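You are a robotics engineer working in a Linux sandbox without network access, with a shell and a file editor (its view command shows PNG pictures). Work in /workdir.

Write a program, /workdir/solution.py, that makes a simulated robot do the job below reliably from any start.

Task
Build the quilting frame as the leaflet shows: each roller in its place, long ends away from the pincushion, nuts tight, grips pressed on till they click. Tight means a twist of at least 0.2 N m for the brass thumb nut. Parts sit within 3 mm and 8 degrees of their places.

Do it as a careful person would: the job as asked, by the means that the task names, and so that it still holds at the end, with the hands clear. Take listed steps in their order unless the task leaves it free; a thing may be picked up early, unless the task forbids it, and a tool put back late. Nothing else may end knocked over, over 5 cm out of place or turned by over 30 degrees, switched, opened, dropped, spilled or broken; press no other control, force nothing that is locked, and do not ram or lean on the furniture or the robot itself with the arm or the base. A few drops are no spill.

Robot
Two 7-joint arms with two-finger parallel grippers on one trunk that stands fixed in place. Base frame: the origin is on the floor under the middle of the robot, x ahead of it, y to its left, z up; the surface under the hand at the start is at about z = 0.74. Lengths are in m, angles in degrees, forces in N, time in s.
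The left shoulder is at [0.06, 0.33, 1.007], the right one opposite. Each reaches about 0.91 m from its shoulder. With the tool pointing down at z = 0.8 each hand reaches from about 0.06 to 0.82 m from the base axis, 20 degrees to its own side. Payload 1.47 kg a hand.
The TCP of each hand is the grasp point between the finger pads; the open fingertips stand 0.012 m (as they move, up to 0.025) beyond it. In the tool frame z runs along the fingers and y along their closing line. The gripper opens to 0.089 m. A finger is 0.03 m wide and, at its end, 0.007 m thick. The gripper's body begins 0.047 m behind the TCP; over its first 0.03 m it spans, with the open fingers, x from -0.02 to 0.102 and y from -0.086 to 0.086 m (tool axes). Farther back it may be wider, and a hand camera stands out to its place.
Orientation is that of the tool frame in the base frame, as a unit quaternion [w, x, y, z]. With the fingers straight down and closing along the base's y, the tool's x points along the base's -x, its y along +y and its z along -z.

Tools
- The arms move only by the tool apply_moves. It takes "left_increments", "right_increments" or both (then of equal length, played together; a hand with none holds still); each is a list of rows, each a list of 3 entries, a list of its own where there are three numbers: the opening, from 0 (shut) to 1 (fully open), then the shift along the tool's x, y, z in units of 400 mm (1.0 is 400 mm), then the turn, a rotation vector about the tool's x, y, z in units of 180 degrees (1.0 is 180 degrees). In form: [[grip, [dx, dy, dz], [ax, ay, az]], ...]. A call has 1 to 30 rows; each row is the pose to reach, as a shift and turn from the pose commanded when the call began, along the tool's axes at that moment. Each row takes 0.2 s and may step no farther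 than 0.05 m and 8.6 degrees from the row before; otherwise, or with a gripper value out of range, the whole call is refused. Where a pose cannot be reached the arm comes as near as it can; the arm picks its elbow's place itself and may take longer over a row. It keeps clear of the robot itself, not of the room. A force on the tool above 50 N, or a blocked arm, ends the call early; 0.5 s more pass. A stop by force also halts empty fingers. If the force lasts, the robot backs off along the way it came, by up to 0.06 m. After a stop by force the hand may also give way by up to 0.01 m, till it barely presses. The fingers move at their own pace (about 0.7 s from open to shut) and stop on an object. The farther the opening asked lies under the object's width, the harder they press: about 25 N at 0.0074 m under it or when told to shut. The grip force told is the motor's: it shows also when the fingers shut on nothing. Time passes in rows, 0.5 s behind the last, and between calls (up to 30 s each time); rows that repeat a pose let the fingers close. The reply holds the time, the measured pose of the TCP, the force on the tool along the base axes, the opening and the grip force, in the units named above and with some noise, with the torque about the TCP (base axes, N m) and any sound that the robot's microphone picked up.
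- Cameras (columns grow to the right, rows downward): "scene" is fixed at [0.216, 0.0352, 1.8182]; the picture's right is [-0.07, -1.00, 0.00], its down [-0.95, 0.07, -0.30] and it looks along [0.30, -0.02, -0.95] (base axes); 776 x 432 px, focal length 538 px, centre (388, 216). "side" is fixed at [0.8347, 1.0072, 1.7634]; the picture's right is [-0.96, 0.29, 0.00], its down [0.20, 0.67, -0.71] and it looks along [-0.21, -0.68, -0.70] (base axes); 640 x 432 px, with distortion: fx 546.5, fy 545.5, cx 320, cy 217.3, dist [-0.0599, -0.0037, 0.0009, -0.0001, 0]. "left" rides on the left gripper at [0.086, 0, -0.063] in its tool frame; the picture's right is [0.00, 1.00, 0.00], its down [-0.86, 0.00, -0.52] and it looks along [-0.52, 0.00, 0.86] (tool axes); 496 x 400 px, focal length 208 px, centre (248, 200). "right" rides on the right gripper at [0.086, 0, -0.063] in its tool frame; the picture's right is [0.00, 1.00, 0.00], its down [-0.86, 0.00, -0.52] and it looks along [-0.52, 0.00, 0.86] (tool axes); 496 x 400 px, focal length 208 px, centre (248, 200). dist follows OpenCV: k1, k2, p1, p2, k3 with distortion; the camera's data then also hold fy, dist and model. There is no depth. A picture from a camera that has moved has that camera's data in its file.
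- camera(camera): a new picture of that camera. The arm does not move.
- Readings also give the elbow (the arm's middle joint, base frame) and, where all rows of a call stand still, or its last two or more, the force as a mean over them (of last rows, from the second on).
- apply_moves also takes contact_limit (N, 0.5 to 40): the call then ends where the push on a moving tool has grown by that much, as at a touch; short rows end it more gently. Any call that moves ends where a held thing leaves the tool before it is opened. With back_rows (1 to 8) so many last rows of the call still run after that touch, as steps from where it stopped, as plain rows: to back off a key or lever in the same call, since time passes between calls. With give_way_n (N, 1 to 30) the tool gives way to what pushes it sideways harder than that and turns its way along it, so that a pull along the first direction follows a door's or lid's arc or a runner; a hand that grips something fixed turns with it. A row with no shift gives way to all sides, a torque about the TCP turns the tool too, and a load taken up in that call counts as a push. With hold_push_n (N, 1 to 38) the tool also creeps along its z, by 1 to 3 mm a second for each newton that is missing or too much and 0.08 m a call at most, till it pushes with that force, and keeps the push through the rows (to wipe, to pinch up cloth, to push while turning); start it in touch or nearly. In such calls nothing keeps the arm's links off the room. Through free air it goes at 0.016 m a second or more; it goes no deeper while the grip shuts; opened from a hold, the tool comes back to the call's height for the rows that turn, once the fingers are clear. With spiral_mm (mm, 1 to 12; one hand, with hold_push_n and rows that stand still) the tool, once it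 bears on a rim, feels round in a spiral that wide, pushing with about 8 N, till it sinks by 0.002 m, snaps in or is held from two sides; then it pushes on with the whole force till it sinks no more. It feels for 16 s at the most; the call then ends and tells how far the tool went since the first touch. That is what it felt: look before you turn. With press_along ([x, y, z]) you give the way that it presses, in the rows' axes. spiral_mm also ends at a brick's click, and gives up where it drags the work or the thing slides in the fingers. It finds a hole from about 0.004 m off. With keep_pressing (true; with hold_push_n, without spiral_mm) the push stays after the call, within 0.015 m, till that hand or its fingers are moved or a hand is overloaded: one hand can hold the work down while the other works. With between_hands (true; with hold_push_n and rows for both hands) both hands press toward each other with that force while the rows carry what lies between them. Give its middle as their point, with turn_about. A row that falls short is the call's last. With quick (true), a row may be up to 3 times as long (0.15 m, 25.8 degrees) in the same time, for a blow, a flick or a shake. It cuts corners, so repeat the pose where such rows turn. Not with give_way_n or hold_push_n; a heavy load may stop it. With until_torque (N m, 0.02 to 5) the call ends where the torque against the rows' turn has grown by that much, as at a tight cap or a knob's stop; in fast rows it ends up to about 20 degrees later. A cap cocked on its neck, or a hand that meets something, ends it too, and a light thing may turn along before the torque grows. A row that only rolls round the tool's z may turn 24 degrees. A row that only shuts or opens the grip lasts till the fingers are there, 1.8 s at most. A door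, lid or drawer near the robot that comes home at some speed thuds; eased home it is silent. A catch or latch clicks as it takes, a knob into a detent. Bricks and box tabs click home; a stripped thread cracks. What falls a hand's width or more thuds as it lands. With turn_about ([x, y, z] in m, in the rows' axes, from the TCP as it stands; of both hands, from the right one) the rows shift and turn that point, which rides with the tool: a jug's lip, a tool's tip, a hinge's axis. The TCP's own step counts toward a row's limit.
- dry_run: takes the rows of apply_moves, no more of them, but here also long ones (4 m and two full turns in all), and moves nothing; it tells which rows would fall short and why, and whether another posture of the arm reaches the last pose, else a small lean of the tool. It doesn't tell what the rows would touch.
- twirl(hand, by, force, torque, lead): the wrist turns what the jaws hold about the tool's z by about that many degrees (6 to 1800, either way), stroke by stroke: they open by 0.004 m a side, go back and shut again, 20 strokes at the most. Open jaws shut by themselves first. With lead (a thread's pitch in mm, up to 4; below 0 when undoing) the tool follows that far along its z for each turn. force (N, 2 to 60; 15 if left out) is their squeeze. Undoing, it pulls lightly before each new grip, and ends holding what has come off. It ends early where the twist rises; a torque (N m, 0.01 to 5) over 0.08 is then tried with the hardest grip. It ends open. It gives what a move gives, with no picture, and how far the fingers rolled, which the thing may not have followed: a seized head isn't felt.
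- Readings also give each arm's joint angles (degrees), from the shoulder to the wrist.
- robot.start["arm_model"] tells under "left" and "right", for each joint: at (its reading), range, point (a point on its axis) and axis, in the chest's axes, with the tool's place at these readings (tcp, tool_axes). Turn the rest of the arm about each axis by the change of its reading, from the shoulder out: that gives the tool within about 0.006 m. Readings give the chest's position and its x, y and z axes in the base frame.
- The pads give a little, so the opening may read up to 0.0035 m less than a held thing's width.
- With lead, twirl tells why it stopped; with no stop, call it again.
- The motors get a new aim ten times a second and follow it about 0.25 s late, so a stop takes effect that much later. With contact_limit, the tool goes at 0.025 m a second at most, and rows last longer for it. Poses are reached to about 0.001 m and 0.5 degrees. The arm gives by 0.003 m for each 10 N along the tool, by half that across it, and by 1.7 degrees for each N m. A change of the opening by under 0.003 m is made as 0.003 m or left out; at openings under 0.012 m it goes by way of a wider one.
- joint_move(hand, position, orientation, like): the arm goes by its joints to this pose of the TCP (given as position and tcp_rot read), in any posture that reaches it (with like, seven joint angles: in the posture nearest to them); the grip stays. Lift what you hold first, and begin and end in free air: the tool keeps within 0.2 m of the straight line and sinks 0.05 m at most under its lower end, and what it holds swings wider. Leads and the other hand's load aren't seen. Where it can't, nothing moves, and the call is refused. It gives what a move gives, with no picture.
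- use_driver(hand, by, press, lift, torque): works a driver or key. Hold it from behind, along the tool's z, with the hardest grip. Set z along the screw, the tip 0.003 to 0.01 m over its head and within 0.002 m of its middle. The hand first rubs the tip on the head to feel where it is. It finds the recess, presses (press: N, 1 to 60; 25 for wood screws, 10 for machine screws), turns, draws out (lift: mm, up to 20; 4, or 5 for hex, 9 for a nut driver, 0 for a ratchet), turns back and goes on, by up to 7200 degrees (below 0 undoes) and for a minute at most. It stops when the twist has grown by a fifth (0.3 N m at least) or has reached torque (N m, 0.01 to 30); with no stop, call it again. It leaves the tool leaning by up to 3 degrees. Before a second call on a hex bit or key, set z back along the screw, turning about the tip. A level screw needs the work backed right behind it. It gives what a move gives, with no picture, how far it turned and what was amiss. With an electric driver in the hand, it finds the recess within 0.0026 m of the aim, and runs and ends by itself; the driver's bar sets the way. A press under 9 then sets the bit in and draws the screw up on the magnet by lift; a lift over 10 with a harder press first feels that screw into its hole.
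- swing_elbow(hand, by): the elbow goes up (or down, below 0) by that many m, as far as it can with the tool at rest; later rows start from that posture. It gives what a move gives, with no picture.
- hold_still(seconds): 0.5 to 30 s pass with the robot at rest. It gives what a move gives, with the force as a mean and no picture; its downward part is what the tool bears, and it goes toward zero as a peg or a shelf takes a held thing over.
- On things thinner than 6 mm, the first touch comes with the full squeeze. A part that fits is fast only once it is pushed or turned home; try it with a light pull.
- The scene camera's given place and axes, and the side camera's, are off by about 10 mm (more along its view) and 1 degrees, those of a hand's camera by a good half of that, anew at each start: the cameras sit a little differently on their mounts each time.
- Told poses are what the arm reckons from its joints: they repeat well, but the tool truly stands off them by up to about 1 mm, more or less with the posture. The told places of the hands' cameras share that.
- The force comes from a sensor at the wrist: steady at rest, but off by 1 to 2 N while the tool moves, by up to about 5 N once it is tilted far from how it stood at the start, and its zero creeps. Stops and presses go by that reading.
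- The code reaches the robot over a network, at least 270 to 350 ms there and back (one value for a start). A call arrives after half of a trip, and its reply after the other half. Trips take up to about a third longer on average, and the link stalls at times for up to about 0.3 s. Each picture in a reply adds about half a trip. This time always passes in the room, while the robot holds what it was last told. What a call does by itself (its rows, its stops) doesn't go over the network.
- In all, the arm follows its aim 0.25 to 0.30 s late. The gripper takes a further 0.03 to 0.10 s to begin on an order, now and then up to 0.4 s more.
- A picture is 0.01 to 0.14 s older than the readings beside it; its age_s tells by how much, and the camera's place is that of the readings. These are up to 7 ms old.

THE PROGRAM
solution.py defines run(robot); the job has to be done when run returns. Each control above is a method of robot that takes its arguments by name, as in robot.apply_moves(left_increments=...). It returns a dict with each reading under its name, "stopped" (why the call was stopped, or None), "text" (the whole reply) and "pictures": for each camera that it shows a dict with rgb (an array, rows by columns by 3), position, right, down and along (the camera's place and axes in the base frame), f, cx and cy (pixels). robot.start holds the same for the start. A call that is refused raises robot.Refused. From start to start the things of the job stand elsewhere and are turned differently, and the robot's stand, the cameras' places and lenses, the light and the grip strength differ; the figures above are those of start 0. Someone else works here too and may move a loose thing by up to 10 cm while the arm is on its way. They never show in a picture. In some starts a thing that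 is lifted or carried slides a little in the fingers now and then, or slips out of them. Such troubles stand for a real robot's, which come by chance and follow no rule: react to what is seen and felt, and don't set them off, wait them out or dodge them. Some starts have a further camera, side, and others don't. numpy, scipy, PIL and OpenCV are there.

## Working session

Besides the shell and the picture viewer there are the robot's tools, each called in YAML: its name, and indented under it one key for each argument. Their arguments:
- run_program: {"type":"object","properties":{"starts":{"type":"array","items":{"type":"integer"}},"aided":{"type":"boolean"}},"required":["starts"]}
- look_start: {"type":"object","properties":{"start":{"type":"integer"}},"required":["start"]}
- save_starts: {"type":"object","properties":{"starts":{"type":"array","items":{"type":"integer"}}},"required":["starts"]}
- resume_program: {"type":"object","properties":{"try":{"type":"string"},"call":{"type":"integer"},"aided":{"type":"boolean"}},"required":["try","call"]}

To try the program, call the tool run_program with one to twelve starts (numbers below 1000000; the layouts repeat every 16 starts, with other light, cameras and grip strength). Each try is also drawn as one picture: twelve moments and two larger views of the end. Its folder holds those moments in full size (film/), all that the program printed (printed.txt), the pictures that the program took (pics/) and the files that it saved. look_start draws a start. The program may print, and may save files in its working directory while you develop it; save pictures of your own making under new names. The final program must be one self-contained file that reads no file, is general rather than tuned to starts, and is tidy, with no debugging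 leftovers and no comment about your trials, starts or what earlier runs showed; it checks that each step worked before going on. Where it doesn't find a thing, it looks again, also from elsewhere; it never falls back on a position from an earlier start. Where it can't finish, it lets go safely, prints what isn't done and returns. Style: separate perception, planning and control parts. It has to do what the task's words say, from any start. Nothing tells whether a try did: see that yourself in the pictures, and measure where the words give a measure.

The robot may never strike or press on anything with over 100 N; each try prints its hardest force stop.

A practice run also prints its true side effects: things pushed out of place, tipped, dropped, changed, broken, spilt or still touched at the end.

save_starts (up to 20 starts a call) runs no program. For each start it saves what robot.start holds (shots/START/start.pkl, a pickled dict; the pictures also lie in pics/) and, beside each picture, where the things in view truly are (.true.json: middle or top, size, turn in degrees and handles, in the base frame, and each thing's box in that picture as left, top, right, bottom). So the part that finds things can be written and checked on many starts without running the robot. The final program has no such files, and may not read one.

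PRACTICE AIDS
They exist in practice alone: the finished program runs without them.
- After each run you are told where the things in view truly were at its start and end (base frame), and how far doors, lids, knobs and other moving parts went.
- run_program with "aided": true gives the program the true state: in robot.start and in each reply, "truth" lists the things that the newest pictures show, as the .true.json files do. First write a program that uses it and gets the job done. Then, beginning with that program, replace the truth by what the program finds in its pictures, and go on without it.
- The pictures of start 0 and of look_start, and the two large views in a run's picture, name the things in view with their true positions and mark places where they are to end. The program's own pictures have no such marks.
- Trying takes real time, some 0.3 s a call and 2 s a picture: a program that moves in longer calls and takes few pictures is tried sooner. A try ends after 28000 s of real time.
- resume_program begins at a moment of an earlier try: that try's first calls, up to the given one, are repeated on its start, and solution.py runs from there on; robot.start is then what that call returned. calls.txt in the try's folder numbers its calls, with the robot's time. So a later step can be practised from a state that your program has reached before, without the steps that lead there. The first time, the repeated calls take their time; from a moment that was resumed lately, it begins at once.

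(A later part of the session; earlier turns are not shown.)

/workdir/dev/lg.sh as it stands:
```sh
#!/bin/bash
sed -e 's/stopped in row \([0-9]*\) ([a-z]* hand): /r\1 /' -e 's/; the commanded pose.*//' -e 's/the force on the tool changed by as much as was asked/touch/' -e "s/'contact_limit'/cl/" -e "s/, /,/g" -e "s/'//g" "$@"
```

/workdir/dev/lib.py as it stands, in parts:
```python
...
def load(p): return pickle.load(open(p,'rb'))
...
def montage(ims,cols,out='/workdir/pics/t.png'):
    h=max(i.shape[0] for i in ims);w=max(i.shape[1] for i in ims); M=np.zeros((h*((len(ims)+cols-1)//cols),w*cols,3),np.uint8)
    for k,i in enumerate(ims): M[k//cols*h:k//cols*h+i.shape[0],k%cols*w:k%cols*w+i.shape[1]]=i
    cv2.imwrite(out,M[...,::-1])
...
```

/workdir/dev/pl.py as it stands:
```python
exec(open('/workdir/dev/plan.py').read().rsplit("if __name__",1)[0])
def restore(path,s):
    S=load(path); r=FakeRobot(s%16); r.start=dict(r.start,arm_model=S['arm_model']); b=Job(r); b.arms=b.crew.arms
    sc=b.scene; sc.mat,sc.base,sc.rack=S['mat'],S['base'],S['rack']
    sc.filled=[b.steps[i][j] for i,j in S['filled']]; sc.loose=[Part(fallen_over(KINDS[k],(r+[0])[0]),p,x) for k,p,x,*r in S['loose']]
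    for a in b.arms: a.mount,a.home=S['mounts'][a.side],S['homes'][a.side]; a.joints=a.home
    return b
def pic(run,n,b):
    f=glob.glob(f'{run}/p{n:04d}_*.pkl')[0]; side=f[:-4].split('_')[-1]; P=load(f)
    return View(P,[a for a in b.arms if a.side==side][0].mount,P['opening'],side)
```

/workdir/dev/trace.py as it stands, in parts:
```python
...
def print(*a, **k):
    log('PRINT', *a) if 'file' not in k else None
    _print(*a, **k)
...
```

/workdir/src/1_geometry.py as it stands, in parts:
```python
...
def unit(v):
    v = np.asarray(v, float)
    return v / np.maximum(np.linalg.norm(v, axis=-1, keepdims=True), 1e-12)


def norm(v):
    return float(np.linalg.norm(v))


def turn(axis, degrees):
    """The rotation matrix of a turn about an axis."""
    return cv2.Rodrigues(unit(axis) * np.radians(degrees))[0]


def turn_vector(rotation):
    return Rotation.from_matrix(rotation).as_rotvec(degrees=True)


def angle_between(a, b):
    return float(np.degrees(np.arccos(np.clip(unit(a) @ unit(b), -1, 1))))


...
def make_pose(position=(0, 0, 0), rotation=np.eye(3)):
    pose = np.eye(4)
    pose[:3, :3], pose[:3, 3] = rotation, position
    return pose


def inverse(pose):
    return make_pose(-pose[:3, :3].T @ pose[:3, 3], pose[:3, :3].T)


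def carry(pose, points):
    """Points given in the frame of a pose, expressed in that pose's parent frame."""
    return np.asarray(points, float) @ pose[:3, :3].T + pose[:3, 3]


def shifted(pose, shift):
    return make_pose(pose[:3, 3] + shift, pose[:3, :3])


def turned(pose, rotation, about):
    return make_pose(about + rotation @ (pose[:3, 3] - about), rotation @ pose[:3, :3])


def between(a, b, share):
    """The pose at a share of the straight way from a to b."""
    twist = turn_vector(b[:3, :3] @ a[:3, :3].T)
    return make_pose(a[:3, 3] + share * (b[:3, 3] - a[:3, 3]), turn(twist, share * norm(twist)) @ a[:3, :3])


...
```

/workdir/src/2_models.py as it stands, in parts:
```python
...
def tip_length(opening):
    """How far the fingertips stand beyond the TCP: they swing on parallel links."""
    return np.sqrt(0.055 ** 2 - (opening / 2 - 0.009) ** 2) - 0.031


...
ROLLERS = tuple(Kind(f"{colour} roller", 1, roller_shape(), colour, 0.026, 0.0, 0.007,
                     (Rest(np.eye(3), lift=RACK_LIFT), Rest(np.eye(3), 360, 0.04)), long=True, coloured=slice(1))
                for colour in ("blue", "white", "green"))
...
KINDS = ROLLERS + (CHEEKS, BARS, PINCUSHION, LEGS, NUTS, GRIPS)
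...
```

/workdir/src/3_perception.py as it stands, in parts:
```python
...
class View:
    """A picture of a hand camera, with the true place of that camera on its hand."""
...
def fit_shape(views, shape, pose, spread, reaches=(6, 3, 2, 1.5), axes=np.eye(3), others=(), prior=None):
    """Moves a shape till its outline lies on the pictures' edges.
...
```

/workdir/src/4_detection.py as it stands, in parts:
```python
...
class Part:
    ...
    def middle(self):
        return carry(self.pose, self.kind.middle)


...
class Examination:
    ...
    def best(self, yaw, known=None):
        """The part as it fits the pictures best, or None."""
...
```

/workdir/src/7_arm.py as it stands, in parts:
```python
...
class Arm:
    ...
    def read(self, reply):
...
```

View /workdir/pics/t.png

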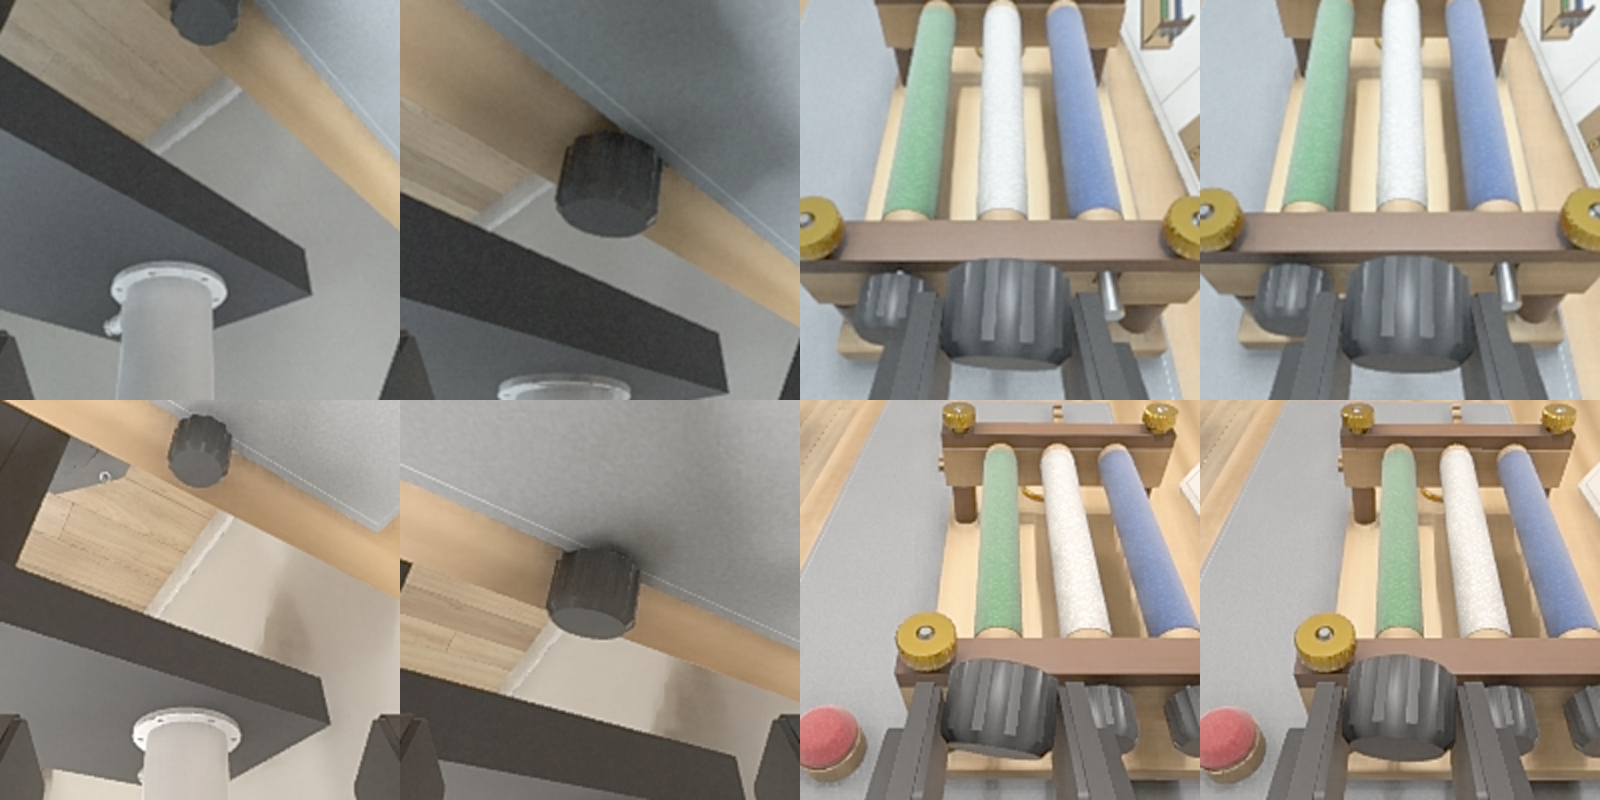

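```bash
cd /workdir; cat > dev/heldtest.py <<'E'
exec(open('/workdir/dev/lib.py').read())
import collections
S=[o for o in load('/workdir/dev/heldset.pkl') if o['k']==0 and (o['tilt0']<30)]
def sample(o):
    kind=KINDS[o['kind']]; P=load(f"{o['run']}/p{o['n']:04d}_{o['side']}.pkl"); v=View(P,o['mount'],P['opening'])
    tool=o['pick'].copy(); x=unit(np.cross(tool[:3,1],Z)); best=None
    for s in ((1,-1) if kind in ROLLERS else (1,)):
        R=np.c_[s*x,np.cross(Z,s*x),Z]
        if kind.long and o['tilt0']: 
            R=max((R@turn(Y,a*o['tilt0']) for a in (1,-1)),key=lambda R:0 if 0 else fit_shape([v],kind.shape,v.tool@inverse(tool)@make_pose(o['mine']-R@kind.middle,R),np.array([0.0015,0.0004,0.0004,0.3,1.5,0.3]),(3,2),v.tool[:3,:3]).support)
        hold=inverse(tool)@make_pose(o['mine']-R@kind.middle,R); hold[1,3]=0
        sup=fit_shape([v],kind.shape,v.tool@hold,np.array([0.0015,0.0004,0.0004,0.3,1.5,0.3]),(3,2),v.tool[:3,:3]).support if kind in ROLLERS else 0
        if best is None or sup>best[0]: best=(sup,hold)
    return kind,v,best[1]
def test(fn,names=None,show=2.2):
    D=collections.defaultdict(list)
    for o in S:
        nm=o['name'].split()[-1]
        if names and nm not in names: continue
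        kind,v,hold=sample(o); t0=time.time(); r=fn(v,Part(kind,hold)); dt=time.time()-t0
        mid=kind.shape.middle(); sh=(carry(r,mid)-carry(hold,mid))*1000
        err=(carry(r,mid)-carry(inverse(v.tool),o['truth']['centre']))*1000 if o['truth'] else sh
        if nm=='pincushion' and o['truth']: err=err+ (carry(r,0.019*Z)-carry(r,mid))*1000
        tip=turn_vector(r[:3,:3]@hold[:3,:3].T)[1]
        D[nm].append((err,sh,tip,o,dt,angle_between((v.tool@r)[:3,2],Z)))
    for k,v in D.items():
        d=np.array([x[0] for x in v]); m=np.median(d,0); print(k,len(v),'median err',m.round(1),'mad',np.median(abs(d-m),0).round(1),'tip std',np.std([x[2] for x in v]).round(1),'s',np.mean([x[4] for x in v]).round(2))
        for err,sh,tip,o,_,tl in v:
            if norm((err-m)[[0,2]])>show or abs(tip)>2.5 or norm(sh)>3: print('    ',o['run'][-9:],o['n'],'err',err.round(1),'shift',sh.round(1),'tip',round(tip,1),'tilt',round(tl),'truth',o['truth'] and o['truth']['tilt'])
if __name__=='__main__': test(held_pose)
E
python dev/heldtest.py
```

```text
leg 65 median err [-0.6 -0.1  0.5] mad [0.7 0.6 0.5] tip std 0.7 s 0.03
     8_start16 77 err [-2.9  0.9  0.2] shift [-0.1  0.2 -0.2] tip 0.7 tilt 1 truth 1
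     8_start17 31 err [-3.7  1.2  4.2] shift [-4.9  0.   4.8] tip 2.2 tilt 3 truth 1
     8_start19 31 err [-1.6 -0.6  0.5] shift [-4.1  0.2  1.7] tip -4.1 tilt 1 truth 0
     8_start21 30 err [-1.6 -0.5  2.4] shift [-3.2  0.3  1.6] tip 1.0 tilt 1 truth 0
     8_start24 77 err [-2.8  0.7  2.3] shift [-1.1 -0.1  5.6] tip 1.5 tilt 2 truth 1
     8_start29 31 err [ 0.3 -2.1 -0.7] shift [-2.2  0.  -3.3] tip 0.9 tilt 1 truth 1
     0_start38 52 err [ 0.3 -0.2  1.3] shift [-2.8 -0.   1.8] tip 0.7 tilt 1 truth 0
     0_start40 73 err [-3.2 -1.1  1.8] shift [-2.3  0.   2.1] tip 0.9 tilt 1 truth 1
cheek 35 median err [0.1 0.  0.3] mad [0.5 0.6 0.5] tip std 3.4 s 0.03
     8_start20 154 err [  4.6   0.3 -23.3] shift [-0.6  1.2  3.5] tip -17.0 tilt 17 truth 4
     art900002 214 err [ 1.5 -0.1  0.1] shift [ 2.4 -0.1  0.3] tip 10.1 tilt 0 truth 0
roller 49 median err [-0.5 -0.4 -0.8] mad [1.5 0.6 0.7] tip std 1.5 s 0.02
     8_start17 169 err [-12.7   0.2  -2.7] shift [-0.4 -0.   0.3] tip 0.2 tilt 0 truth 90
     8_start19 160 err [ 3.4 -0.7  0.6] shift [0.9 0.1 0.2] tip 0.1 tilt 0 truth 90
     8_start19 182 err [-11.4  -1.2  -2.4] shift [ 0.5  0.1 -0. ] tip 0.8 tilt 1 truth 90
     8_start19 204 err [13.2  0.9  1.7] shift [0.2 0.1 0.2] tip 0.2 tilt 0 truth 90
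     8_start24 171 err [-13.8   0.4  -2.8] shift [ 0.5 -0.   0.4] tip -0.1 tilt 1 truth 91
     8_start24 193 err [-13.5   0.8  -3.2] shift [ 0.6 -0.1  0. ] tip 0.1 tilt 0 truth 90
     8_start27 159 err [-13.1   0.4  -2.1] shift [0.1 0.  0.5] tip 0.3 tilt 0 truth 90
     0_start37 172 err [-13.6   0.2  -2.9] shift [0.4 0.1 0.4] tip -0.1 tilt 0 truth 90
     0_start38 182 err [ 3.1 -0.8 -0.8] shift [-0.1  0.   0.6] tip -0.1 tilt 0 truth 90
     0_start38 226 err [-11.1  -1.2  -1.9] shift [0.4 0.  0.5] tip -0.3 tilt 0 truth 90
     0_start40 219 err [-13.2  -1.3  -3.2] shift [0.1 0.1 0.3] tip -0.2 tilt 0 truth 90
     0_start40 263 err [-13.9  -1.4  -3.2] shift [-0.2 -0.   0.2] tip 0.0 tilt 0 truth 90
     0_start45 181 err [-15.6   0.7  -2.1] shift [-2.3  0.1 -0.6] tip -10.2 tilt 1 truth 90
     art800000 218 err [-15.6  -1.   -0.7] shift [-0.7 -0.1  3. ] tip 0.0 tilt 0 truth 90
     art800001 195 err [-14.6   0.3  -3.5] shift [ 0.  -0.   0.1] tip 0.5 tilt 0 truth 90
     art800001 217 err [-14.9  -0.2  -3.1] shift [-0.3 -0.1  0.3] tip 0.4 tilt 0 truth 90
     art800003 163 err [-11.7  -1.3  -3. ] shift [-0.   0.1  0.4] tip -0.5 tilt 0 truth 90
     art900039 90 err [ 6.8 -0.9  2. ] shift [-0.3 -0.1 -0. ] tip 0.5 tilt 1 truth 90
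     art900092 290 err [ 2.4  1.1 -0.9] shift [-0.1  0.2  0.1] tip 0.1 tilt 0 truth 90
bar 33 median err [-0.2 -0.1  0.6] mad [0.7 0.5 0.7] tip std 1.2 s 0.02
     8_start17 270 err [0.4 0.1 1.3] shift [-1.3 -1.6  4.1] tip -3.7 tilt 9 truth 7
     0_start38 271 err [-15.2   1.2   5.8] shift [-1.  -1.1  3.5] tip -5.7 tilt 5 truth 8
     art800001 240 err [-0.1 -0.1 -2.1] shift [-0.5  0.   0.3] tip -0.3 tilt 0 truth 0
     art800001 261 err [-0.2 -0.8  0.5] shift [ 0.3 -1.7  4.1] tip 0.0 tilt 11 truth 8
     art900039 167 err [ 4.1 -0.8  2.9] shift [-0.5 -0.1 -0.1] tip -0.3 tilt 0 truth 0
nut 45 median err [-1.  -0.   0.3] mad [0.5 0.4 0.6] tip std 1.4 s 0.04
     8_start16 307 err [-2.8  0.   1.1] shift [-2.8  0.   1.1] tip 2.6 tilt 3 truth None
     8_start17 290 err [-2.2  1.1  2.7] shift [-2.7 -0.4  2.2] tip 2.4 tilt 2 truth 1
     8_start17 322 err [-2.   0.3  3. ] shift [-3.7 -0.2  2.2] tip 5.0 tilt 5 truth 4
     8_start17 414 err [-1.1 -0.1  1.2] shift [-2.1 -0.1  2.6] tip 2.2 tilt 2 truth 0
     8_start24 278 err [-3.4  0.7  2.5] shift [-2.1  0.   2.2] tip 2.0 tilt 2 truth 0
     8_start24 354 err [-1.   0.7  1. ] shift [-1.5  0.   1.1] tip 4.0 tilt 4 truth 1
     0_start38 354 err [ 1.7 -0.5 -1.2] shift [-1.3 -0.   0.3] tip 0.6 tilt 1 truth 1
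     0_start40 362 err [-0.6  1.   0.9] shift [-2.9  0.   3.3] tip 3.5 tilt 3 truth 2
     0_start42 273 err [-3.1 -0.9  1.3] shift [-3.4  0.1  2. ] tip 1.8 tilt 1 truth 1
     0_start42 315 err [-1.9 -0.2  2.3] shift [-2.7 -0.   1.9] tip 4.8 tilt 5 truth 4
     art800000 326 err [-0.6 -0.1  1.8] shift [-0.6 -0.1  1.8] tip 2.9 tilt 3 truth None
     art800003 331 err [ 0.7 -1.2 -0.2] shift [ 0.4 -0.  -0.9] tip 6.4 tilt 6 truth 1
grip 29 median err [ 0.1 -0.  -0.9] mad [0.8 0.1 0.8] tip std 5.2 s 0.14
     8_start19 714 err [ 2.1  0.  -2.7] shift [ 2.1  0.  -2.7] tip 2.2 tilt 92 truth None
     8_start24 682 err [-0.5 -0.1 -7. ] shift [-0.5 -0.1 -7. ] tip 0.3 tilt 90 truth None
     0_start37 652 err [ 8.1  0.1 -3.8] shift [ 8.1  0.1 -3.8] tip 24.3 tilt 114 truth None
     0_start40 729 err [-6.5 -0.4  1. ] shift [-6.5 -0.4  1. ] tip 17.2 tilt 107 truth None
     0_start42 610 err [ 3.1 -0.1 -2.3] shift [ 3.1 -0.1 -2.3] tip 6.5 tilt 91 truth None
     art800000 773 err [ 0.7  0.1 -4.6] shift [ 0.7  0.1 -4.6] tip 3.0 tilt 93 truth None
pincushion 16 median err [-1.   0.1 -0.8] mad [1.  1.  0.5] tip std 1.7 s 0.1
     8_start24 795 err [ 3.7  0.3 -3.3] shift [-1.7 -0.8 12.1] tip -4.7 tilt 5 truth 5
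     8_start24 1137 err [-1.1 -1.4 -1.3] shift [-0.   0.  -0.8] tip 2.6 tilt 3 truth 0
     0_start37 758 err [-0.  -0.2 -0.9] shift [-0.2 -0.1 -0.7] tip 2.7 tilt 3 truth 0
     art900002 44 err [-2.3  0.8  0.5] shift [ 0.2 -0.1  1.1] tip 2.9 tilt 3 truth 0
     art900039 268 err [ 0.2 -1.1  4.2] shift [-4.4 -0.   2. ] tip 1.3 tilt 1 truth 0
```

```bash
cd /workdir; for r in 020_start38 020_start800001 018_start17; do grep -n -B9 'TOOK bar' runs/$r/log.txt | grep -E 'EXAM|camera|TOOK' | cut -c1-150 | head -12; done; cat > dev/v1.py <<'E'
exec(open('/workdir/dev/pl.py').read())
ims=[]
for r,s,ns in (('020',38,(261,263,271)),('020',800001,(251,253,261))):
    run=f'/workdir/runs/{r}_start{s}'; b=restore(sorted(glob.glob(run+'/s0*.pkl'))[0],s)
    for n in ns:
        f=[x for x in glob.glob(run+'/p0*.pkl') if int(x.split('/p')[-1][:4])<=n]; n=int(max(f).split('/p')[-1][:4]); v=pic(run,n,b); print(n,[ (t['centre'],t['tilt'],t['yaw'],t['foot_top_z']) for t in load(max(f))['truth'] if 'bar' in t['name']])
        ims.append(np.uint8(255*(v.rgb/255)**0.7))
montage(ims,3)
E
python dev/v1.py
```

```text
351-  #240 camera right
353-  #242 camera right
354-  EXAM bar at [548.9, -202.0, 752.2] -> bar [547.5, -201.9, 751.4] tilt0 s0.91 TRUTH-mine [-0.5, -1.1, 0.6] tilt 0 yaw -90.0 
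360: TOOK bar [547.5, -201.9, 751.4] tilt0 s0.88 place h-180 t-15 c2.5 up5.0 
381-  #262 camera right
383-  #264 camera right
384-  EXAM bar at [475.8, -290.9, 766.3] -> bar [462.3, -285.0, 753.1] tilt5 s0.69 TRUTH-mine [9.7, -10.0, -1.1] tilt 5 yaw -131.0 
389: TOOK bar [462.3, -285.0, 753.1] tilt5 s0.79 place h-180 t-16 c1.3 up6.3 
342-  #231 camera right
344-  #233 camera right
345-  EXAM bar at [546.6, -253.7, 752.2] -> bar [547.0, -251.8, 751.3] tilt0 s0.92 TRUTH-mine [-0.0, -1.2, 0.7] tilt 0 yaw -90.0 
350: TOOK bar [547.0, -251.8, 751.3] tilt0 s0.88 place h0 t20 c1.4 up4.9 
371-  #252 camera right
373-  #254 camera right
374-  EXAM bar at [557.6, -354.0, 755.5] -> bar [558.1, -356.1, 753.1] tilt2 s0.77 TRUTH-mine [-0.1, -0.9, -3.1] tilt 7 yaw -104.0 
379: TOOK bar [558.1, -356.1, 753.1] tilt2 s0.83 place h-0 t-1 c0.5 up3.5 
326-  #241 camera right
328-  #243 camera right
333: TOOK bar [548.1, -253.3, 751.0] tilt0 s0.83 place h0 t20 c1.3 up4.6 
353-  #261 camera right
355-  #263 camera right
360: TOOK bar [558.9, -357.8, 752.8] tilt2 s0.82 place h-0 t-1 c0.5 up3.5 
258 [([0.557, 0.219, 0.846], 0, 90.0, [0.84, 0.852]), ([0.472, -0.295, 0.752], 5, -131.0, [0.74, 0.763])]
262 [([0.557, 0.219, 0.846], 0, 90.0, [0.84, 0.852]), ([0.472, -0.295, 0.752], 5, -131.0, [0.74, 0.763])]
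271 [([0.557, 0.219, 0.846], 0, 90.0, [0.84, 0.852]), ([0.543, 0.015, 0.88], 8, 89.0, [0.867, 0.894])]
248 [([0.558, 0.168, 0.846], 0, -90.0, [0.84, 0.852]), ([0.558, -0.357, 0.75], 7, -104.0, [0.74, 0.76])]
252 [([0.558, 0.168, 0.846], 0, -90.0, [0.84, 0.852]), ([0.558, -0.357, 0.75], 7, -104.0, [0.74, 0.76])]
261 [([0.558, 0.168, 0.846], 0, -90.0, [0.84, 0.852]), ([0.557, -0.068, 0.879], 8, -90.0, [0.867, 0.892])]
```

View /workdir/pics/t.png

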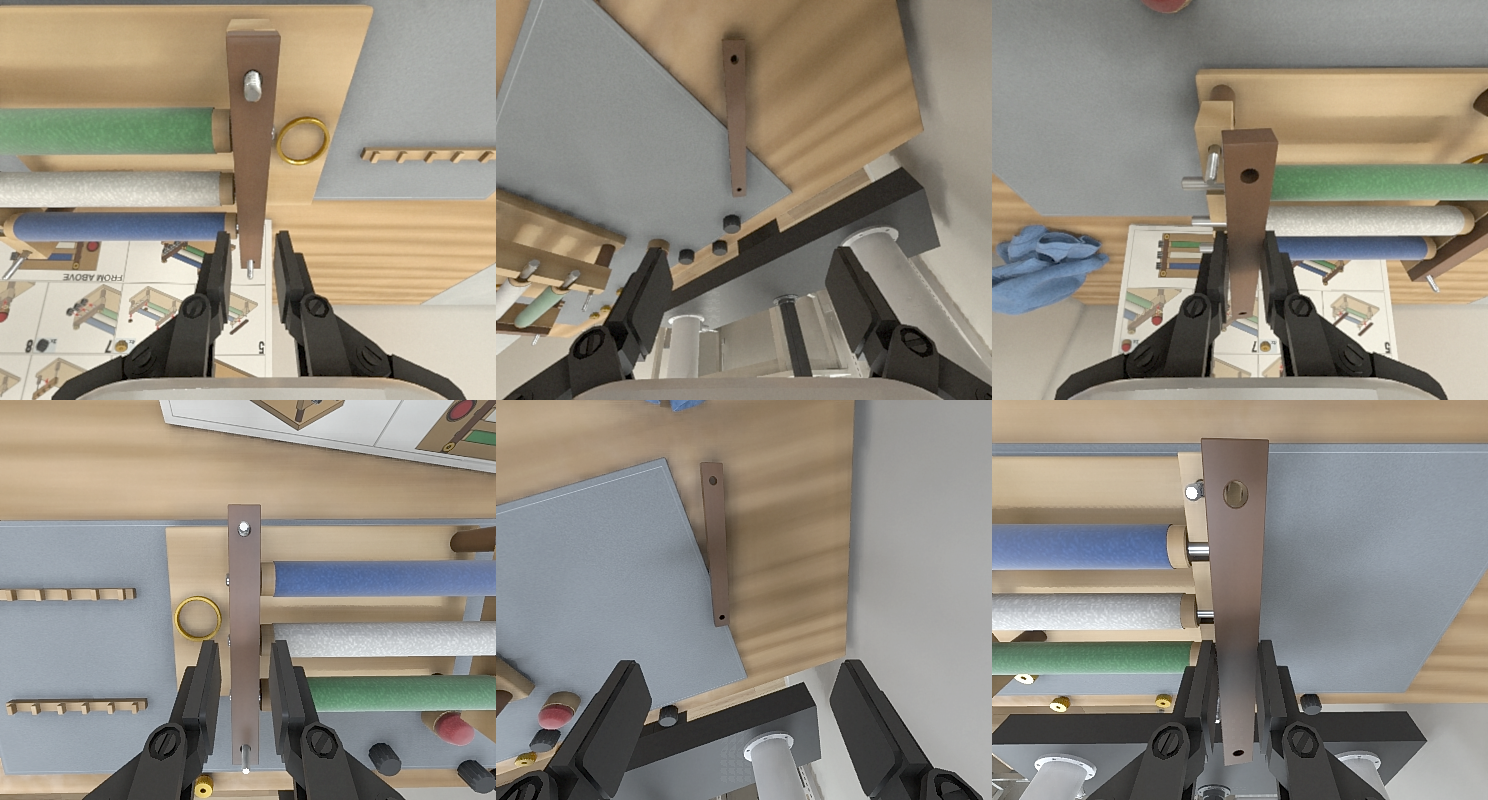

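```bash
cd /workdir; f=runs/020_start900039/log.txt; n=$(grep -n 'forearm' $f | head -1 | cut -d: -f1); sed -n "$((n-14)),$((n+8))p" $f | dev/lg.sh | cut -c1-230; echo; grep -h -E "'contact_limit': (5|7|10)\}" runs/0{18,20}_*/log.txt | grep -o "'contact_limit': [0-9]*" | sort | uniq -c; grep -c "'contact_limit': 7}" runs/0{18,20}_*/log.txt | grep -v ':0'; f=runs/020_start900002/log.txt;  n=$(grep -n 'cheek slipped' $f | head -1 | cut -d: -f1); sed -n "$((n-14)),$((n+1))p" $f | dev/lg.sh | cut -c1-200;  n=$(grep -n 'fell short' $f | head -1 | cut -d: -f1); sed -n "$((n-4)),$((n+1))p" $f | dev/lg.sh | cut -c1-250
```

```text
  #98 t=192.9 apply l 2  p=[459.4,65.8,920.5] o=88.7 g=0.2 F=[-0.1,0.8,0.1] T=[-0.11,-0.01,0.01]   
  #99 t=195.2 joint l   p=[330.3,420.4,1079.9] o=88.7 g=0.1 F=[0.0,0.5,0.2] T=[-0.07,0.01,0.0]   [1,-48,-14,138,-9,79,-8]
  #100 t=199.0 joint r   p=[451.4,-203.4,928.2] o=88.7 g=0.0 F=[-0.3,0.7,0.4] T=[-0.07,-0.08,0.06]   [-14,16,29,105,3,89,-164]
  #101 camera right
  EXAM cheek at [445.1,-204.1,763.0] -> None 
  EXAM cheek at [460.1,20.9,763.0] -> None 
  #102 t=202.1 apply r 7  p=[451.7,-203.8,821.5] o=88.7 g=0.1 F=[-0.3,0.8,0.7] T=[-0.08,-0.11,0.06]   
  #103 camera right
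  EXAM bar at [449.0,-202.2,750.7] -> bar [448.8,-202.4,751.2] tilt1 s0.91 TRUTH-mine [0.2,-0.6,0.8] tilt 0 yaw -91.0 
  #104 t=204.4 apply r 3  p=[452.3,-202.5,821.6] o=36.0 g=0.0 F=[-0.3,0.5,0.4] T=[-0.02,-0.08,0.04]   
  #105 t=207.3 apply r 10 {cl: 4} p=[451.5,-201.9,776.0] o=36.0 g=0.1 F=[0.0,1.0,0.7] T=[-0.09,-0.07,0.07]   
  #106 t=208.8 apply r 2  p=[451.5,-201.7,776.0] o=20.1 g=27.9 F=[0.0,0.7,0.7] T=[-0.06,-0.07,0.06]   
  #107 t=211.1 apply r 7  p=[450.7,-202.7,926.3] o=20.1 g=27.6 F=[-0.1,0.7,0.2] T=[-0.06,-0.06,0.06]   
 TOOK bar [448.8,-202.4,751.2] tilt1 s0.89 place h0 t30 c1.7 up0.0 
  #108 t=213.0 apply r 7  p=[450.3,-207.0,929.3] o=20.1 g=28.4 F=[-0.2,1.2,0.0] T=[-0.13,-0.06,0.08] STOP r5 the arm was blocked (forearm on something outside)
PRINT Setback: the right arm was r5 the arm was blocked (forearm on something outside)
PUT AWAY right bar
  #109 t=215.6 joint r   p=[418.2,-176.6,927.3] o=20.1 g=28.5 F=[0.2,0.5,-0.7] T=[-0.03,0.03,0.01]  the right forearm leant on something,up to 33 N | hardest press of base,trunk or arm so far: 39 N | stops so far: 1 [5,-16,4,144,4
  #110 camera right
 HELD shift [-0.5,-0.1,0.1] turn [-0.   1.2  0.1] 
  #111 t=217.9 apply r 4  p=[418.1,-176.5,827.4] o=20.1 g=27.9 F=[0.1,1.0,-0.6] T=[-0.11,0.0,0.01]  hardest press of base,trunk or arm so far: 39 N | stops so far: 1 
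  #112 t=221.0 apply r 11 {cl: 3} p=[418.2,-176.4,776.9] o=20.1 g=28.3 F=[0.1,0.9,-0.1] T=[-0.03,0.0,0.01]  hardest press of base,trunk or arm so far: 39 N | stops so far: 1 
  #113 t=222.5 apply r 2  p=[418.1,-176.4,776.9] o=26.0 g=0.1 F=[0.0,0.9,-0.2] T=[-0.09,-0.01,0.0]  hardest press of base,trunk or arm so far: 39 N | stops so far: 1 

      3 'contact_limit': 10
     25 'contact_limit': 5
      7 'contact_limit': 7
runs/018_start19/log.txt:1
runs/018_start21/log.txt:1
runs/018_start24/log.txt:1
runs/020_start38/log.txt:1
runs/020_start800001/log.txt:2
runs/020_start800003/log.txt:1
  #130 t=251.9 apply l 6  p=[580.3,-101.4,812.1] o=25.5 g=0.1 F=[-0.1,-0.8,0.3] T=[0.11,-0.01,0.0]   
STATE 130 DRILL FOUND cheek [525.9,-101.8,765.0] tilt1 s0.00  TRUTH-mine [21.1,-98.2,-2.0] tilt 0 yaw -90.0
DRILL PLAN cheek [525.9,-101.8,765.0] tilt1 s0.00 seat left h-180 t10 c5.5 up4.5 > h-0 t11 c0.3 up0.0
  #131 t=253.9 apply l 5  p=[580.7,-102.1,918.9] o=25.5 g=0.0 F=[0.1,-0.6,0.4] T=[0.07,0.0,0.0]   
  #132 t=255.5 apply l 2  p=[580.9,-102.1,919.3] o=88.4 g=0.0 F=[0.2,-0.5,0.4] T=[0.07,0.04,0.01]   
  #133 t=260.1 joint l   p=[525.3,-101.7,934.7] o=88.4 g=0.0 F=[0.2,-0.7,0.5] T=[0.1,0.02,-0.03]   [36,44,9,58,1,86,-138]
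  #134 camera left
  #135 t=262.9 apply l 7  p=[526.9,-101.3,830.3] o=88.4 g=0.1 F=[0.2,-0.6,0.4] T=[0.09,0.02,-0.02]   
  #136 camera left
  EXAM cheek at [525.9,-101.8,765.0] -> cheek [525.0,-101.7,762.6] tilt0 s0.86 TRUTH-mine [1.0,-0.3,0.4] tilt 0 yaw -90.0 
  #137 t=265.2 apply l 3  p=[525.2,-102.5,830.2] o=28.4 g=0.0 F=[0.6,-0.1,0.4] T=[0.02,0.08,0.0]   
  #138 t=268.1 apply l 10 {cl: 4} p=[525.1,-101.9,784.7] o=28.4 g=0.1 F=[0.3,-0.9,0.8] T=[0.12,0.03,-0.02]   
  #139 t=269.5 apply l 2  p=[525.1,-101.9,784.7] o=20.0 g=27.9 F=[0.4,-0.9,0.7] T=[0.11,0.02,-0.03]   
  #140 t=271.7 apply l 7  p=[525.4,-102.7,905.9] o=0.0 g=20.7 F=[0.1,-0.5,0.6] T=[0.07,0.01,-0.02] STOP r6 the held thing left the tool
PRINT Setback: the cheek slipped out of the left hand.
  #141 t=272.9 apply l 2  p=[525.5,-102.9,918.4] o=0.0 g=20.6 F=[0.5,-0.5,0.6] T=[0.07,0.05,-0.02]   
 TOOK cheek [546.2,-147.0,762.8] tilt0 s0.92 place h0 t-0 c0.2 up0.0 
  #100 t=196.6 apply l 7  p=[547.4,-148.6,929.5] o=20.0 g=27.2 F=[0.4,-0.5,-0.1] T=[0.05,0.05,0.0]  left hand out of reach,approached as far as the arm can: row 2 (row 2: the arm is stretched; short by 0.003 m and 8.0 degrees) 
DRILL DROP cheek [546.2,-147.0,922.2] 34
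  #101 t=199.2 apply l 9  p=[549.3,-110.5,908.1] o=88.7 g=0.0 F=[0.3,-0.5,0.8] T=[0.06,0.05,0.0]  heard: thud 
PRINT Setback: the left arm fell short.
 LOOK [546.2,-147.0,746.0]
```

```bash
cd /workdir; f=runs/020_start800000/log.txt; n=$(grep -n 'grip slipped' $f | sed -n 2p | cut -d: -f1); sed -n "$((n-8)),$((n+42))p" $f | dev/lg.sh | sed -e 's/T=\[[^]]*\]//' | cut -c1-170;  f=runs/020_start38/log.txt; n=$(grep -n 'did not close' $f | head -1 | cut -d: -f1); sed -n "$((n-10)),$((n+14))p" $f | dev/lg.sh | sed -e 's/T=\[[^]]*\]//' | cut -c1-170
```

```text
  #729 camera right
  #730 t=1489.3 apply r 7  p=[367.5,-142.3,818.7] o=88.8 g=0.0 F=[0.9,-0.2,0.5]    
  #731 camera right
  EXAM grip at [367.7,-141.4,752.0] -> grip [367.7,-141.7,753.0] tilt0 s0.70 
  #732 t=1492.1 apply r 3  p=[368.6,-141.6,818.7] o=48.0 g=0.0 F=[0.6,-0.4,0.7]    
  #733 t=1494.8 apply r 9 {cl: 4} p=[368.7,-142.1,775.0] o=48.0 g=0.0 F=[0.5,0.1,0.8]    
  #734 t=1496.5 apply r 2  p=[369.0,-141.3,777.2] o=32.4 g=28.1 F=[-0.4,0.0,4.6]    
  #735 t=1498.6 apply r 11  p=[443.8,-142.2,813.9] o=0.0 g=22.9 F=[1.0,0.2,0.3]  STOP r7 the held thing left the tool
PRINT Setback: the grip slipped out of the right hand.
  #736 t=1500.5 apply r 5  p=[443.7,-142.7,916.3] o=0.0 g=23.0 F=[0.8,-0.1,0.6]    
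 LOOK [443.9,-142.3,746.0]
  #737 t=1502.5 apply r 2  p=[444.0,-142.5,916.7] o=88.8 g=0.1 F=[0.6,-0.1,0.6]    
  #738 t=1505.2 joint r   p=[330.3,-259.5,1079.3] o=88.8 g=0.0 F=[0.3,0.0,0.9]    [-44,-64,32,137,33,92,-22]
  #739 t=1507.9 joint l   p=[417.5,-111.4,898.1] o=88.8 g=0.1 F=[0.4,-0.7,-0.4]    [35,10,14,131,-14,9,12]
  #740 camera left
  EXAM grip at [659.6,4.4,756.2] -> grip [657.6,2.8,761.6] tilt90 s0.39 
  EXAM grip at [611.6,-1.6,756.2] -> grip [609.7,0.7,756.2] tilt0 s0.40 
  EXAM grip at [416.6,-142.6,756.2] -> grip [416.6,-143.2,756.1] tilt0 s0.74 
STATE 740
CHOOSE grip [416.6,-143.2,756.1] tilt0 s0.74 seat[155.0,-46.0] right h45 t-24 c1.3 up0.0 > h96 t66 c4.8 up0.0 
  #741 t=1511.1 apply l 2  p=[417.6,-111.0,914.8] o=88.8 g=0.1 F=[0.2,-1.1,-0.6]    
  #742 t=1513.5 joint l   p=[329.4,420.5,1080.1] o=88.8 g=0.0 F=[0.4,-0.8,-0.3]    [2,-49,-14,139,-10,79,-8]
  #743 t=1516.5 joint r   p=[417.2,-143.0,926.8] o=88.8 g=0.1 F=[0.5,-0.1,0.5]    [29,8,2,112,-6,83,-12]
  #744 camera right
  #745 t=1519.5 apply r 7  p=[416.7,-143.4,823.4] o=88.8 g=0.0 F=[0.3,0.3,0.3]    
  #746 camera right
  EXAM grip at [416.6,-143.2,756.1] -> grip [415.4,-143.9,757.0] tilt0 s0.77 
  #747 t=1522.3 apply r 3  p=[416.4,-143.9,823.4] o=47.5 g=0.1 F=[0.4,0.1,0.9]    
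  #748 t=1525.0 apply r 9 {cl: 4} p=[416.3,-143.8,778.3] o=47.5 g=0.0 F=[0.6,-0.4,0.5]    
  #749 t=1526.7 apply r 2  p=[416.4,-143.7,778.6] o=31.6 g=27.9 F=[0.5,-0.4,0.3]    
  #750 t=1528.6 apply r 9  p=[443.0,-144.3,833.5] o=0.0 g=22.4 F=[0.5,-0.2,0.6]  STOP r6 the held thing left the tool
PRINT Setback: the grip slipped out of the right hand.
  #751 t=1530.5 apply r 5  p=[442.3,-144.4,917.2] o=0.0 g=22.9 F=[1.0,-0.4,0.3]    
 LOOK [442.9,-144.3,746.0]
  #752 t=1532.5 apply r 2  p=[442.4,-144.4,917.1] o=88.8 g=0.0 F=[0.9,-0.6,0.5]    
  #753 t=1534.7 joint r   p=[433.5,-147.6,907.1] o=88.8 g=0.0 F=[0.3,-0.6,0.6]    [14,-17,13,152,4,25,4]
  #754 camera right
  EXAM grip at [416.6,-145.6,756.2] -> grip [414.6,-144.6,756.2] tilt0 s0.70 
STATE 754
CHOOSE grip [414.6,-144.6,756.2] tilt0 s0.70 seat[155.0,-46.0] right h45 t-24 c1.3 up0.0 > h96 t66 c4.9 up0.0 
  #755 t=1537.5 apply r 2  p=[433.6,-147.8,917.6] o=88.8 g=0.1 F=[0.5,0.3,0.8]    
  #756 t=1539.8 joint r   p=[414.6,-144.2,927.1] o=88.8 g=0.1 F=[0.7,-0.1,0.6]    [28,8,3,113,-6,83,-12]
  #757 camera right
  #758 t=1542.7 apply r 7  p=[414.2,-145.4,823.2] o=88.8 g=0.0 F=[0.4,-0.5,1.2]    
  #759 camera right
  EXAM grip at [414.6,-144.6,756.2] -> grip [414.6,-145.0,756.1] tilt0 s0.46 
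PRINT Setback: a grip is not where it was.
  #760 t=1545.5 apply r 5  p=[414.6,-145.5,916.2] o=88.8 g=0.0 F=[0.2,-0.4,0.4]    
 LOOK [414.6,-144.6,746.0]
  #761 t=1548.0 joint r   p=[416.6,-121.7,919.1] o=88.8 g=0.0 F=[0.3,0.0,1.3]    [17,-11,9,138,14,48,-68]
  #762 camera right
  #135 t=268.6 joint l   p=[330.1,420.4,1079.8] o=88.7 g=0.0 F=[0.8,0.4,0.3]    [1,-48,-14,139,-9,79,-9]
  #136 t=271.9 joint r   p=[548.6,-149.4,928.5] o=88.7 g=0.2 F=[0.6,-0.2,-0.7]    [20,12,0,109,0,59,20]
  #137 camera right
  #138 t=275.6 apply r 7  p=[549.8,-148.1,823.1] o=88.7 g=0.0 F=[0.4,-0.1,-0.1]    
  #139 camera right
  EXAM cheek at [549.2,-148.4,762.7] -> cheek [548.1,-148.5,762.8] tilt0 s0.51 TRUTH-mine [6.9,68.5,0.2] tilt 0 yaw -93.0 
  #140 t=279.2 apply r 3  p=[547.7,-148.5,823.3] o=35.5 g=0.1 F=[0.7,-0.2,-0.3]    
  #141 t=281.9 apply r 9 {cl: 4} p=[547.9,-148.3,778.9] o=35.5 g=0.0 F=[0.6,0.1,-0.3]    
  #142 t=283.3 apply r 2  p=[547.8,-148.3,778.8] o=0.0 g=22.7 F=[0.4,-0.2,-0.2]    
  #143 t=285.0 apply r 2  p=[547.8,-148.3,778.8] o=36.0 g=0.1 F=[0.5,0.0,-0.1]    
PRINT Setback: the hand did not close on a cheek.
  #144 t=287.3 apply r 7  p=[547.6,-148.9,919.3] o=36.0 g=0.0 F=[0.6,-0.2,-0.9]    
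 LOOK [549.2,-148.4,746.0]
  #145 t=289.0 apply r 2  p=[547.2,-148.7,919.2] o=88.5 g=0.2 F=[0.5,0.0,-0.5]    
  #146 t=290.9 joint r   p=[508.5,-148.1,898.1] o=88.5 g=0.0 F=[0.6,-0.2,-0.1]    [23,-4,-2,143,-45,16,63]
  #147 camera right
  EXAM cheek at [550.6,-78.6,763.0] -> cheek [556.5,-78.9,762.7] tilt0 s0.90 TRUTH-mine [-1.5,-1.1,0.3] tilt 0 yaw -93.0 
STATE 147
CHOOSE cheek [556.5,-78.9,762.7] tilt0 s0.90 seat[140.0,0.0] left h-3 t0 c0.7 up0.0 > h-0 t-0 c0.3 up0.0 
  #148 t=293.2 apply r 2  p=[508.5,-148.2,915.6] o=88.5 g=0.2 F=[0.2,0.1,-0.6]    
  #149 t=296.0 joint r   p=[330.2,-259.7,1079.9] o=88.5 g=0.1 F=[0.5,-0.1,-0.4]    [-52,-68,34,136,37,96,-28]
  #150 t=299.6 joint l   p=[556.8,-78.0,927.9] o=88.7 g=0.2 F=[0.6,0.1,0.7]    [36,37,4,72,-3,71,38]
  #151 camera left
  #152 t=303.1 apply l 7  p=[554.4,-79.2,823.5] o=88.7 g=0.1 F=[0.4,0.0,0.1]    
  #153 camera left
```

```bash
cd /workdir; cat > dev/ht2.py <<'E'
exec(open('/workdir/dev/heldtest.py').read().rsplit("if __name__",1)[0])
def hp(view, held):
    kind, pose, axes = held.kind, view.tool @ held.pose, view.tool[:3, :3]
    bite = carry(view.tool, (tip_length(kind.width) - kind.depth) * Z)
    spread = np.array([0.0015, 0.0004, 0.0004, 0.3, 1.5, 0.3] if kind.long else SP)
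    tips = (0, -5, 5, -11, 11) if kind.long else (0,)
    best, merit = None, -1
    for slide, tip in itertools.product((0, 0.003, 0.006, 0.010, 0.014), tips):
        for down in (-Z, axes[:, 2])[:1 + (slide > 0 and axes[2, 2] > -0.85)]:
            start = shifted(turned(pose, turn(axes[:, 1], tip), bite), slide * down)
            fit = fit_shape([view], kind.shape, start, spread, (3, 2, 1.5, 1.5), axes)
            m = fit.support - H * bool(slide or tip)
            if m > merit: best, merit = (fit.pose if kind.long else between(start, fit.pose, SH)), m
    return inverse(view.tool) @ best
SP=[0.0004,0.0003,0.0001,0.1,0.1,0.1]; H=0.1; SH=0.5
print('NOMINAL'); test(lambda v,h:h.pose,['leg','nut','pincushion'],2.5)
print('NEW'); test(hp,['leg','nut','grip','pincushion','bar','cheek'],2.5)
E
python dev/ht2.py
```

```text
NOMINAL
leg 65 median err [ 0.3 -0.2 -0. ] mad [1.  0.5 0.5] tip std 0.0 s 0.0
     8_start16 77 err [-2.8  0.7  0.5] shift [0. 0. 0.] tip 0.0 tilt 1 truth 1
     8_start19 31 err [ 2.5 -0.8 -1.2] shift [0. 0. 0.] tip 0.0 tilt 5 truth 0
     8_start19 51 err [ 2.9  0.9 -0.2] shift [0. 0. 0.] tip 0.0 tilt 0 truth 0
     8_start24 77 err [-1.8  0.7 -3.3] shift [0. 0. 0.] tip 0.0 tilt 0 truth 1
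     8_start29 31 err [ 2.5 -2.1  2.5] shift [0. 0. 0.] tip 0.0 tilt 1 truth 1
     0_start38 52 err [ 3.  -0.2 -0.5] shift [0. 0. 0.] tip 0.0 tilt 0 truth 0
     0_start45 52 err [-2.6 -0.3  0.4] shift [0. 0. 0.] tip 0.0 tilt 0 truth 0
     art800001 51 err [-2.2 -0.6 -1.1] shift [0. 0. 0.] tip 0.0 tilt 0 truth 0
nut 45 median err [0.1 0.  0. ] mad [0.5 0.6 0.3] tip std 0.0 s 0.0
     0_start38 354 err [ 3.  -0.4 -1.5] shift [0. 0. 0.] tip 0.0 tilt 0 truth 1
     0_start40 362 err [ 2.3  1.  -2.4] shift [0. 0. 0.] tip 0.0 tilt 0 truth 2
pincushion 16 median err [-0.6  0.3 -0.4] mad [1.2 0.7 0.3] tip std 0.0 s 0.0
     8_start24 795 err [  5.4   1.  -15.5] shift [0. 0. 0.] tip 0.0 tilt 0 truth 5
     art900039 268 err [ 4.6 -1.1  2.1] shift [0. 0. 0.] tip 0.0 tilt 1 truth 0
NEW
leg 65 median err [ 0.1 -0.2 -0. ] mad [0.9 0.6 0.5] tip std 0.0 s 0.03
     8_start16 77 err [-2.9  0.8  0.4] shift [-0.1  0.1 -0. ] tip 0.0 tilt 1 truth 1
     8_start19 31 err [ 2.4 -0.9 -1.2] shift [-0.1 -0.1 -0. ] tip -0.0 tilt 5 truth 0
     8_start24 77 err [-1.6  0.6 -0.3] shift [ 0.2 -0.1  3. ] tip 0.0 tilt 0 truth 1
     8_start29 31 err [ 2.3 -2.4  2.5] shift [-0.2 -0.3 -0. ] tip -0.0 tilt 1 truth 1
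     0_start38 52 err [ 2.6 -0.2 -0.5] shift [-0.5 -0.1 -0. ] tip 0.0 tilt 0 truth 0
     0_start45 52 err [-3.1 -0.3  3.3] shift [-0.5  0.1  3. ] tip 0.0 tilt 0 truth 0
cheek 35 median err [ 0.1 -0.   0.4] mad [0.6 0.6 0.5] tip std 2.6 s 0.24
     8_start20 154 err [  2.3  -0.1 -16.7] shift [-2.9  0.8 10.1] tip -11.2 tilt 11 truth 4
     art900002 214 err [ 1.1 -0.1  0.5] shift [ 1.9 -0.1  0.7] tip 9.9 tilt 0 truth 0
bar 33 median err [-0.3 -0.1  0.6] mad [0.6 0.5 0.7] tip std 1.4 s 0.16
     8_start17 270 err [0.6 0.1 3. ] shift [-1.1 -1.6  5.8] tip -5.0 tilt 10 truth 7
     0_start38 271 err [-12.8   1.2   5.1] shift [ 1.4 -1.1  2.8] tip -6.0 tilt 6 truth 8
     art800001 240 err [-0.1 -0.1 -2.1] shift [-0.5  0.   0.3] tip -0.3 tilt 0 truth 0
     art800001 261 err [-0.3 -0.8  0.1] shift [ 0.2 -1.7  3.6] tip 0.3 tilt 11 truth 8
     art900039 167 err [ 4.1 -0.8  2.9] shift [-0.5 -0.1 -0.1] tip -0.3 tilt 0 truth 0
nut 45 median err [-0.1 -0.1 -0. ] mad [0.5 0.5 0.4] tip std 0.0 s 0.03
     8_start27 267 err [-0.5  0.2  2.8] shift [-1.2 -0.   2.9] tip 0.0 tilt 0 truth 1
     0_start38 354 err [ 2.5 -0.4 -1.5] shift [-0.5 -0.  -0. ] tip 0.0 tilt 0 truth 1
     0_start40 362 err [ 2.2  1.  -2.4] shift [-0.1 -0.   0. ] tip 0.0 tilt 0 truth 2
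     art800000 326 err [-1.1 -0.1  2.9] shift [-1.1 -0.1  2.9] tip 0.0 tilt 0 truth None
     art800000 347 err [-2.4 -0.2  2.8] shift [-1.   0.   2.9] tip 0.0 tilt 0 truth 1
grip 29 median err [-0.2 -0.  -0. ] mad [0.1 0.  0. ] tip std 0.0 s 0.05
     8_start19 714 err [-2.6  0.1  1.2] shift [-2.6  0.1  1.2] tip 0.0 tilt 90 truth None
     8_start24 682 err [-12.9   0.1   5.7] shift [-12.9   0.1   5.7] tip 0.0 tilt 90 truth None
     0_start37 652 err [-2.7 -0.1  1.2] shift [-2.7 -0.1  1.2] tip 0.0 tilt 90 truth None
     0_start42 687 err [-2.8 -0.1  1. ] shift [-2.8 -0.1  1. ] tip -0.0 tilt 90 truth None
     art800000 773 err [-9.  -0.   4.1] shift [-9.  -0.   4.1] tip 0.0 tilt 90 truth None
pincushion 16 median err [-0.6  0.3 -0.4] mad [1.  0.8 0.3] tip std 0.0 s 0.04
     8_start24 795 err [ 0.8  0.9 -2.3] shift [-4.7 -0.1 13.2] tip 0.0 tilt 0 truth 5
     art900039 268 err [ 4.3 -1.   2.1] shift [-0.3  0.1 -0. ] tip 0.0 tilt 1 truth 0
```

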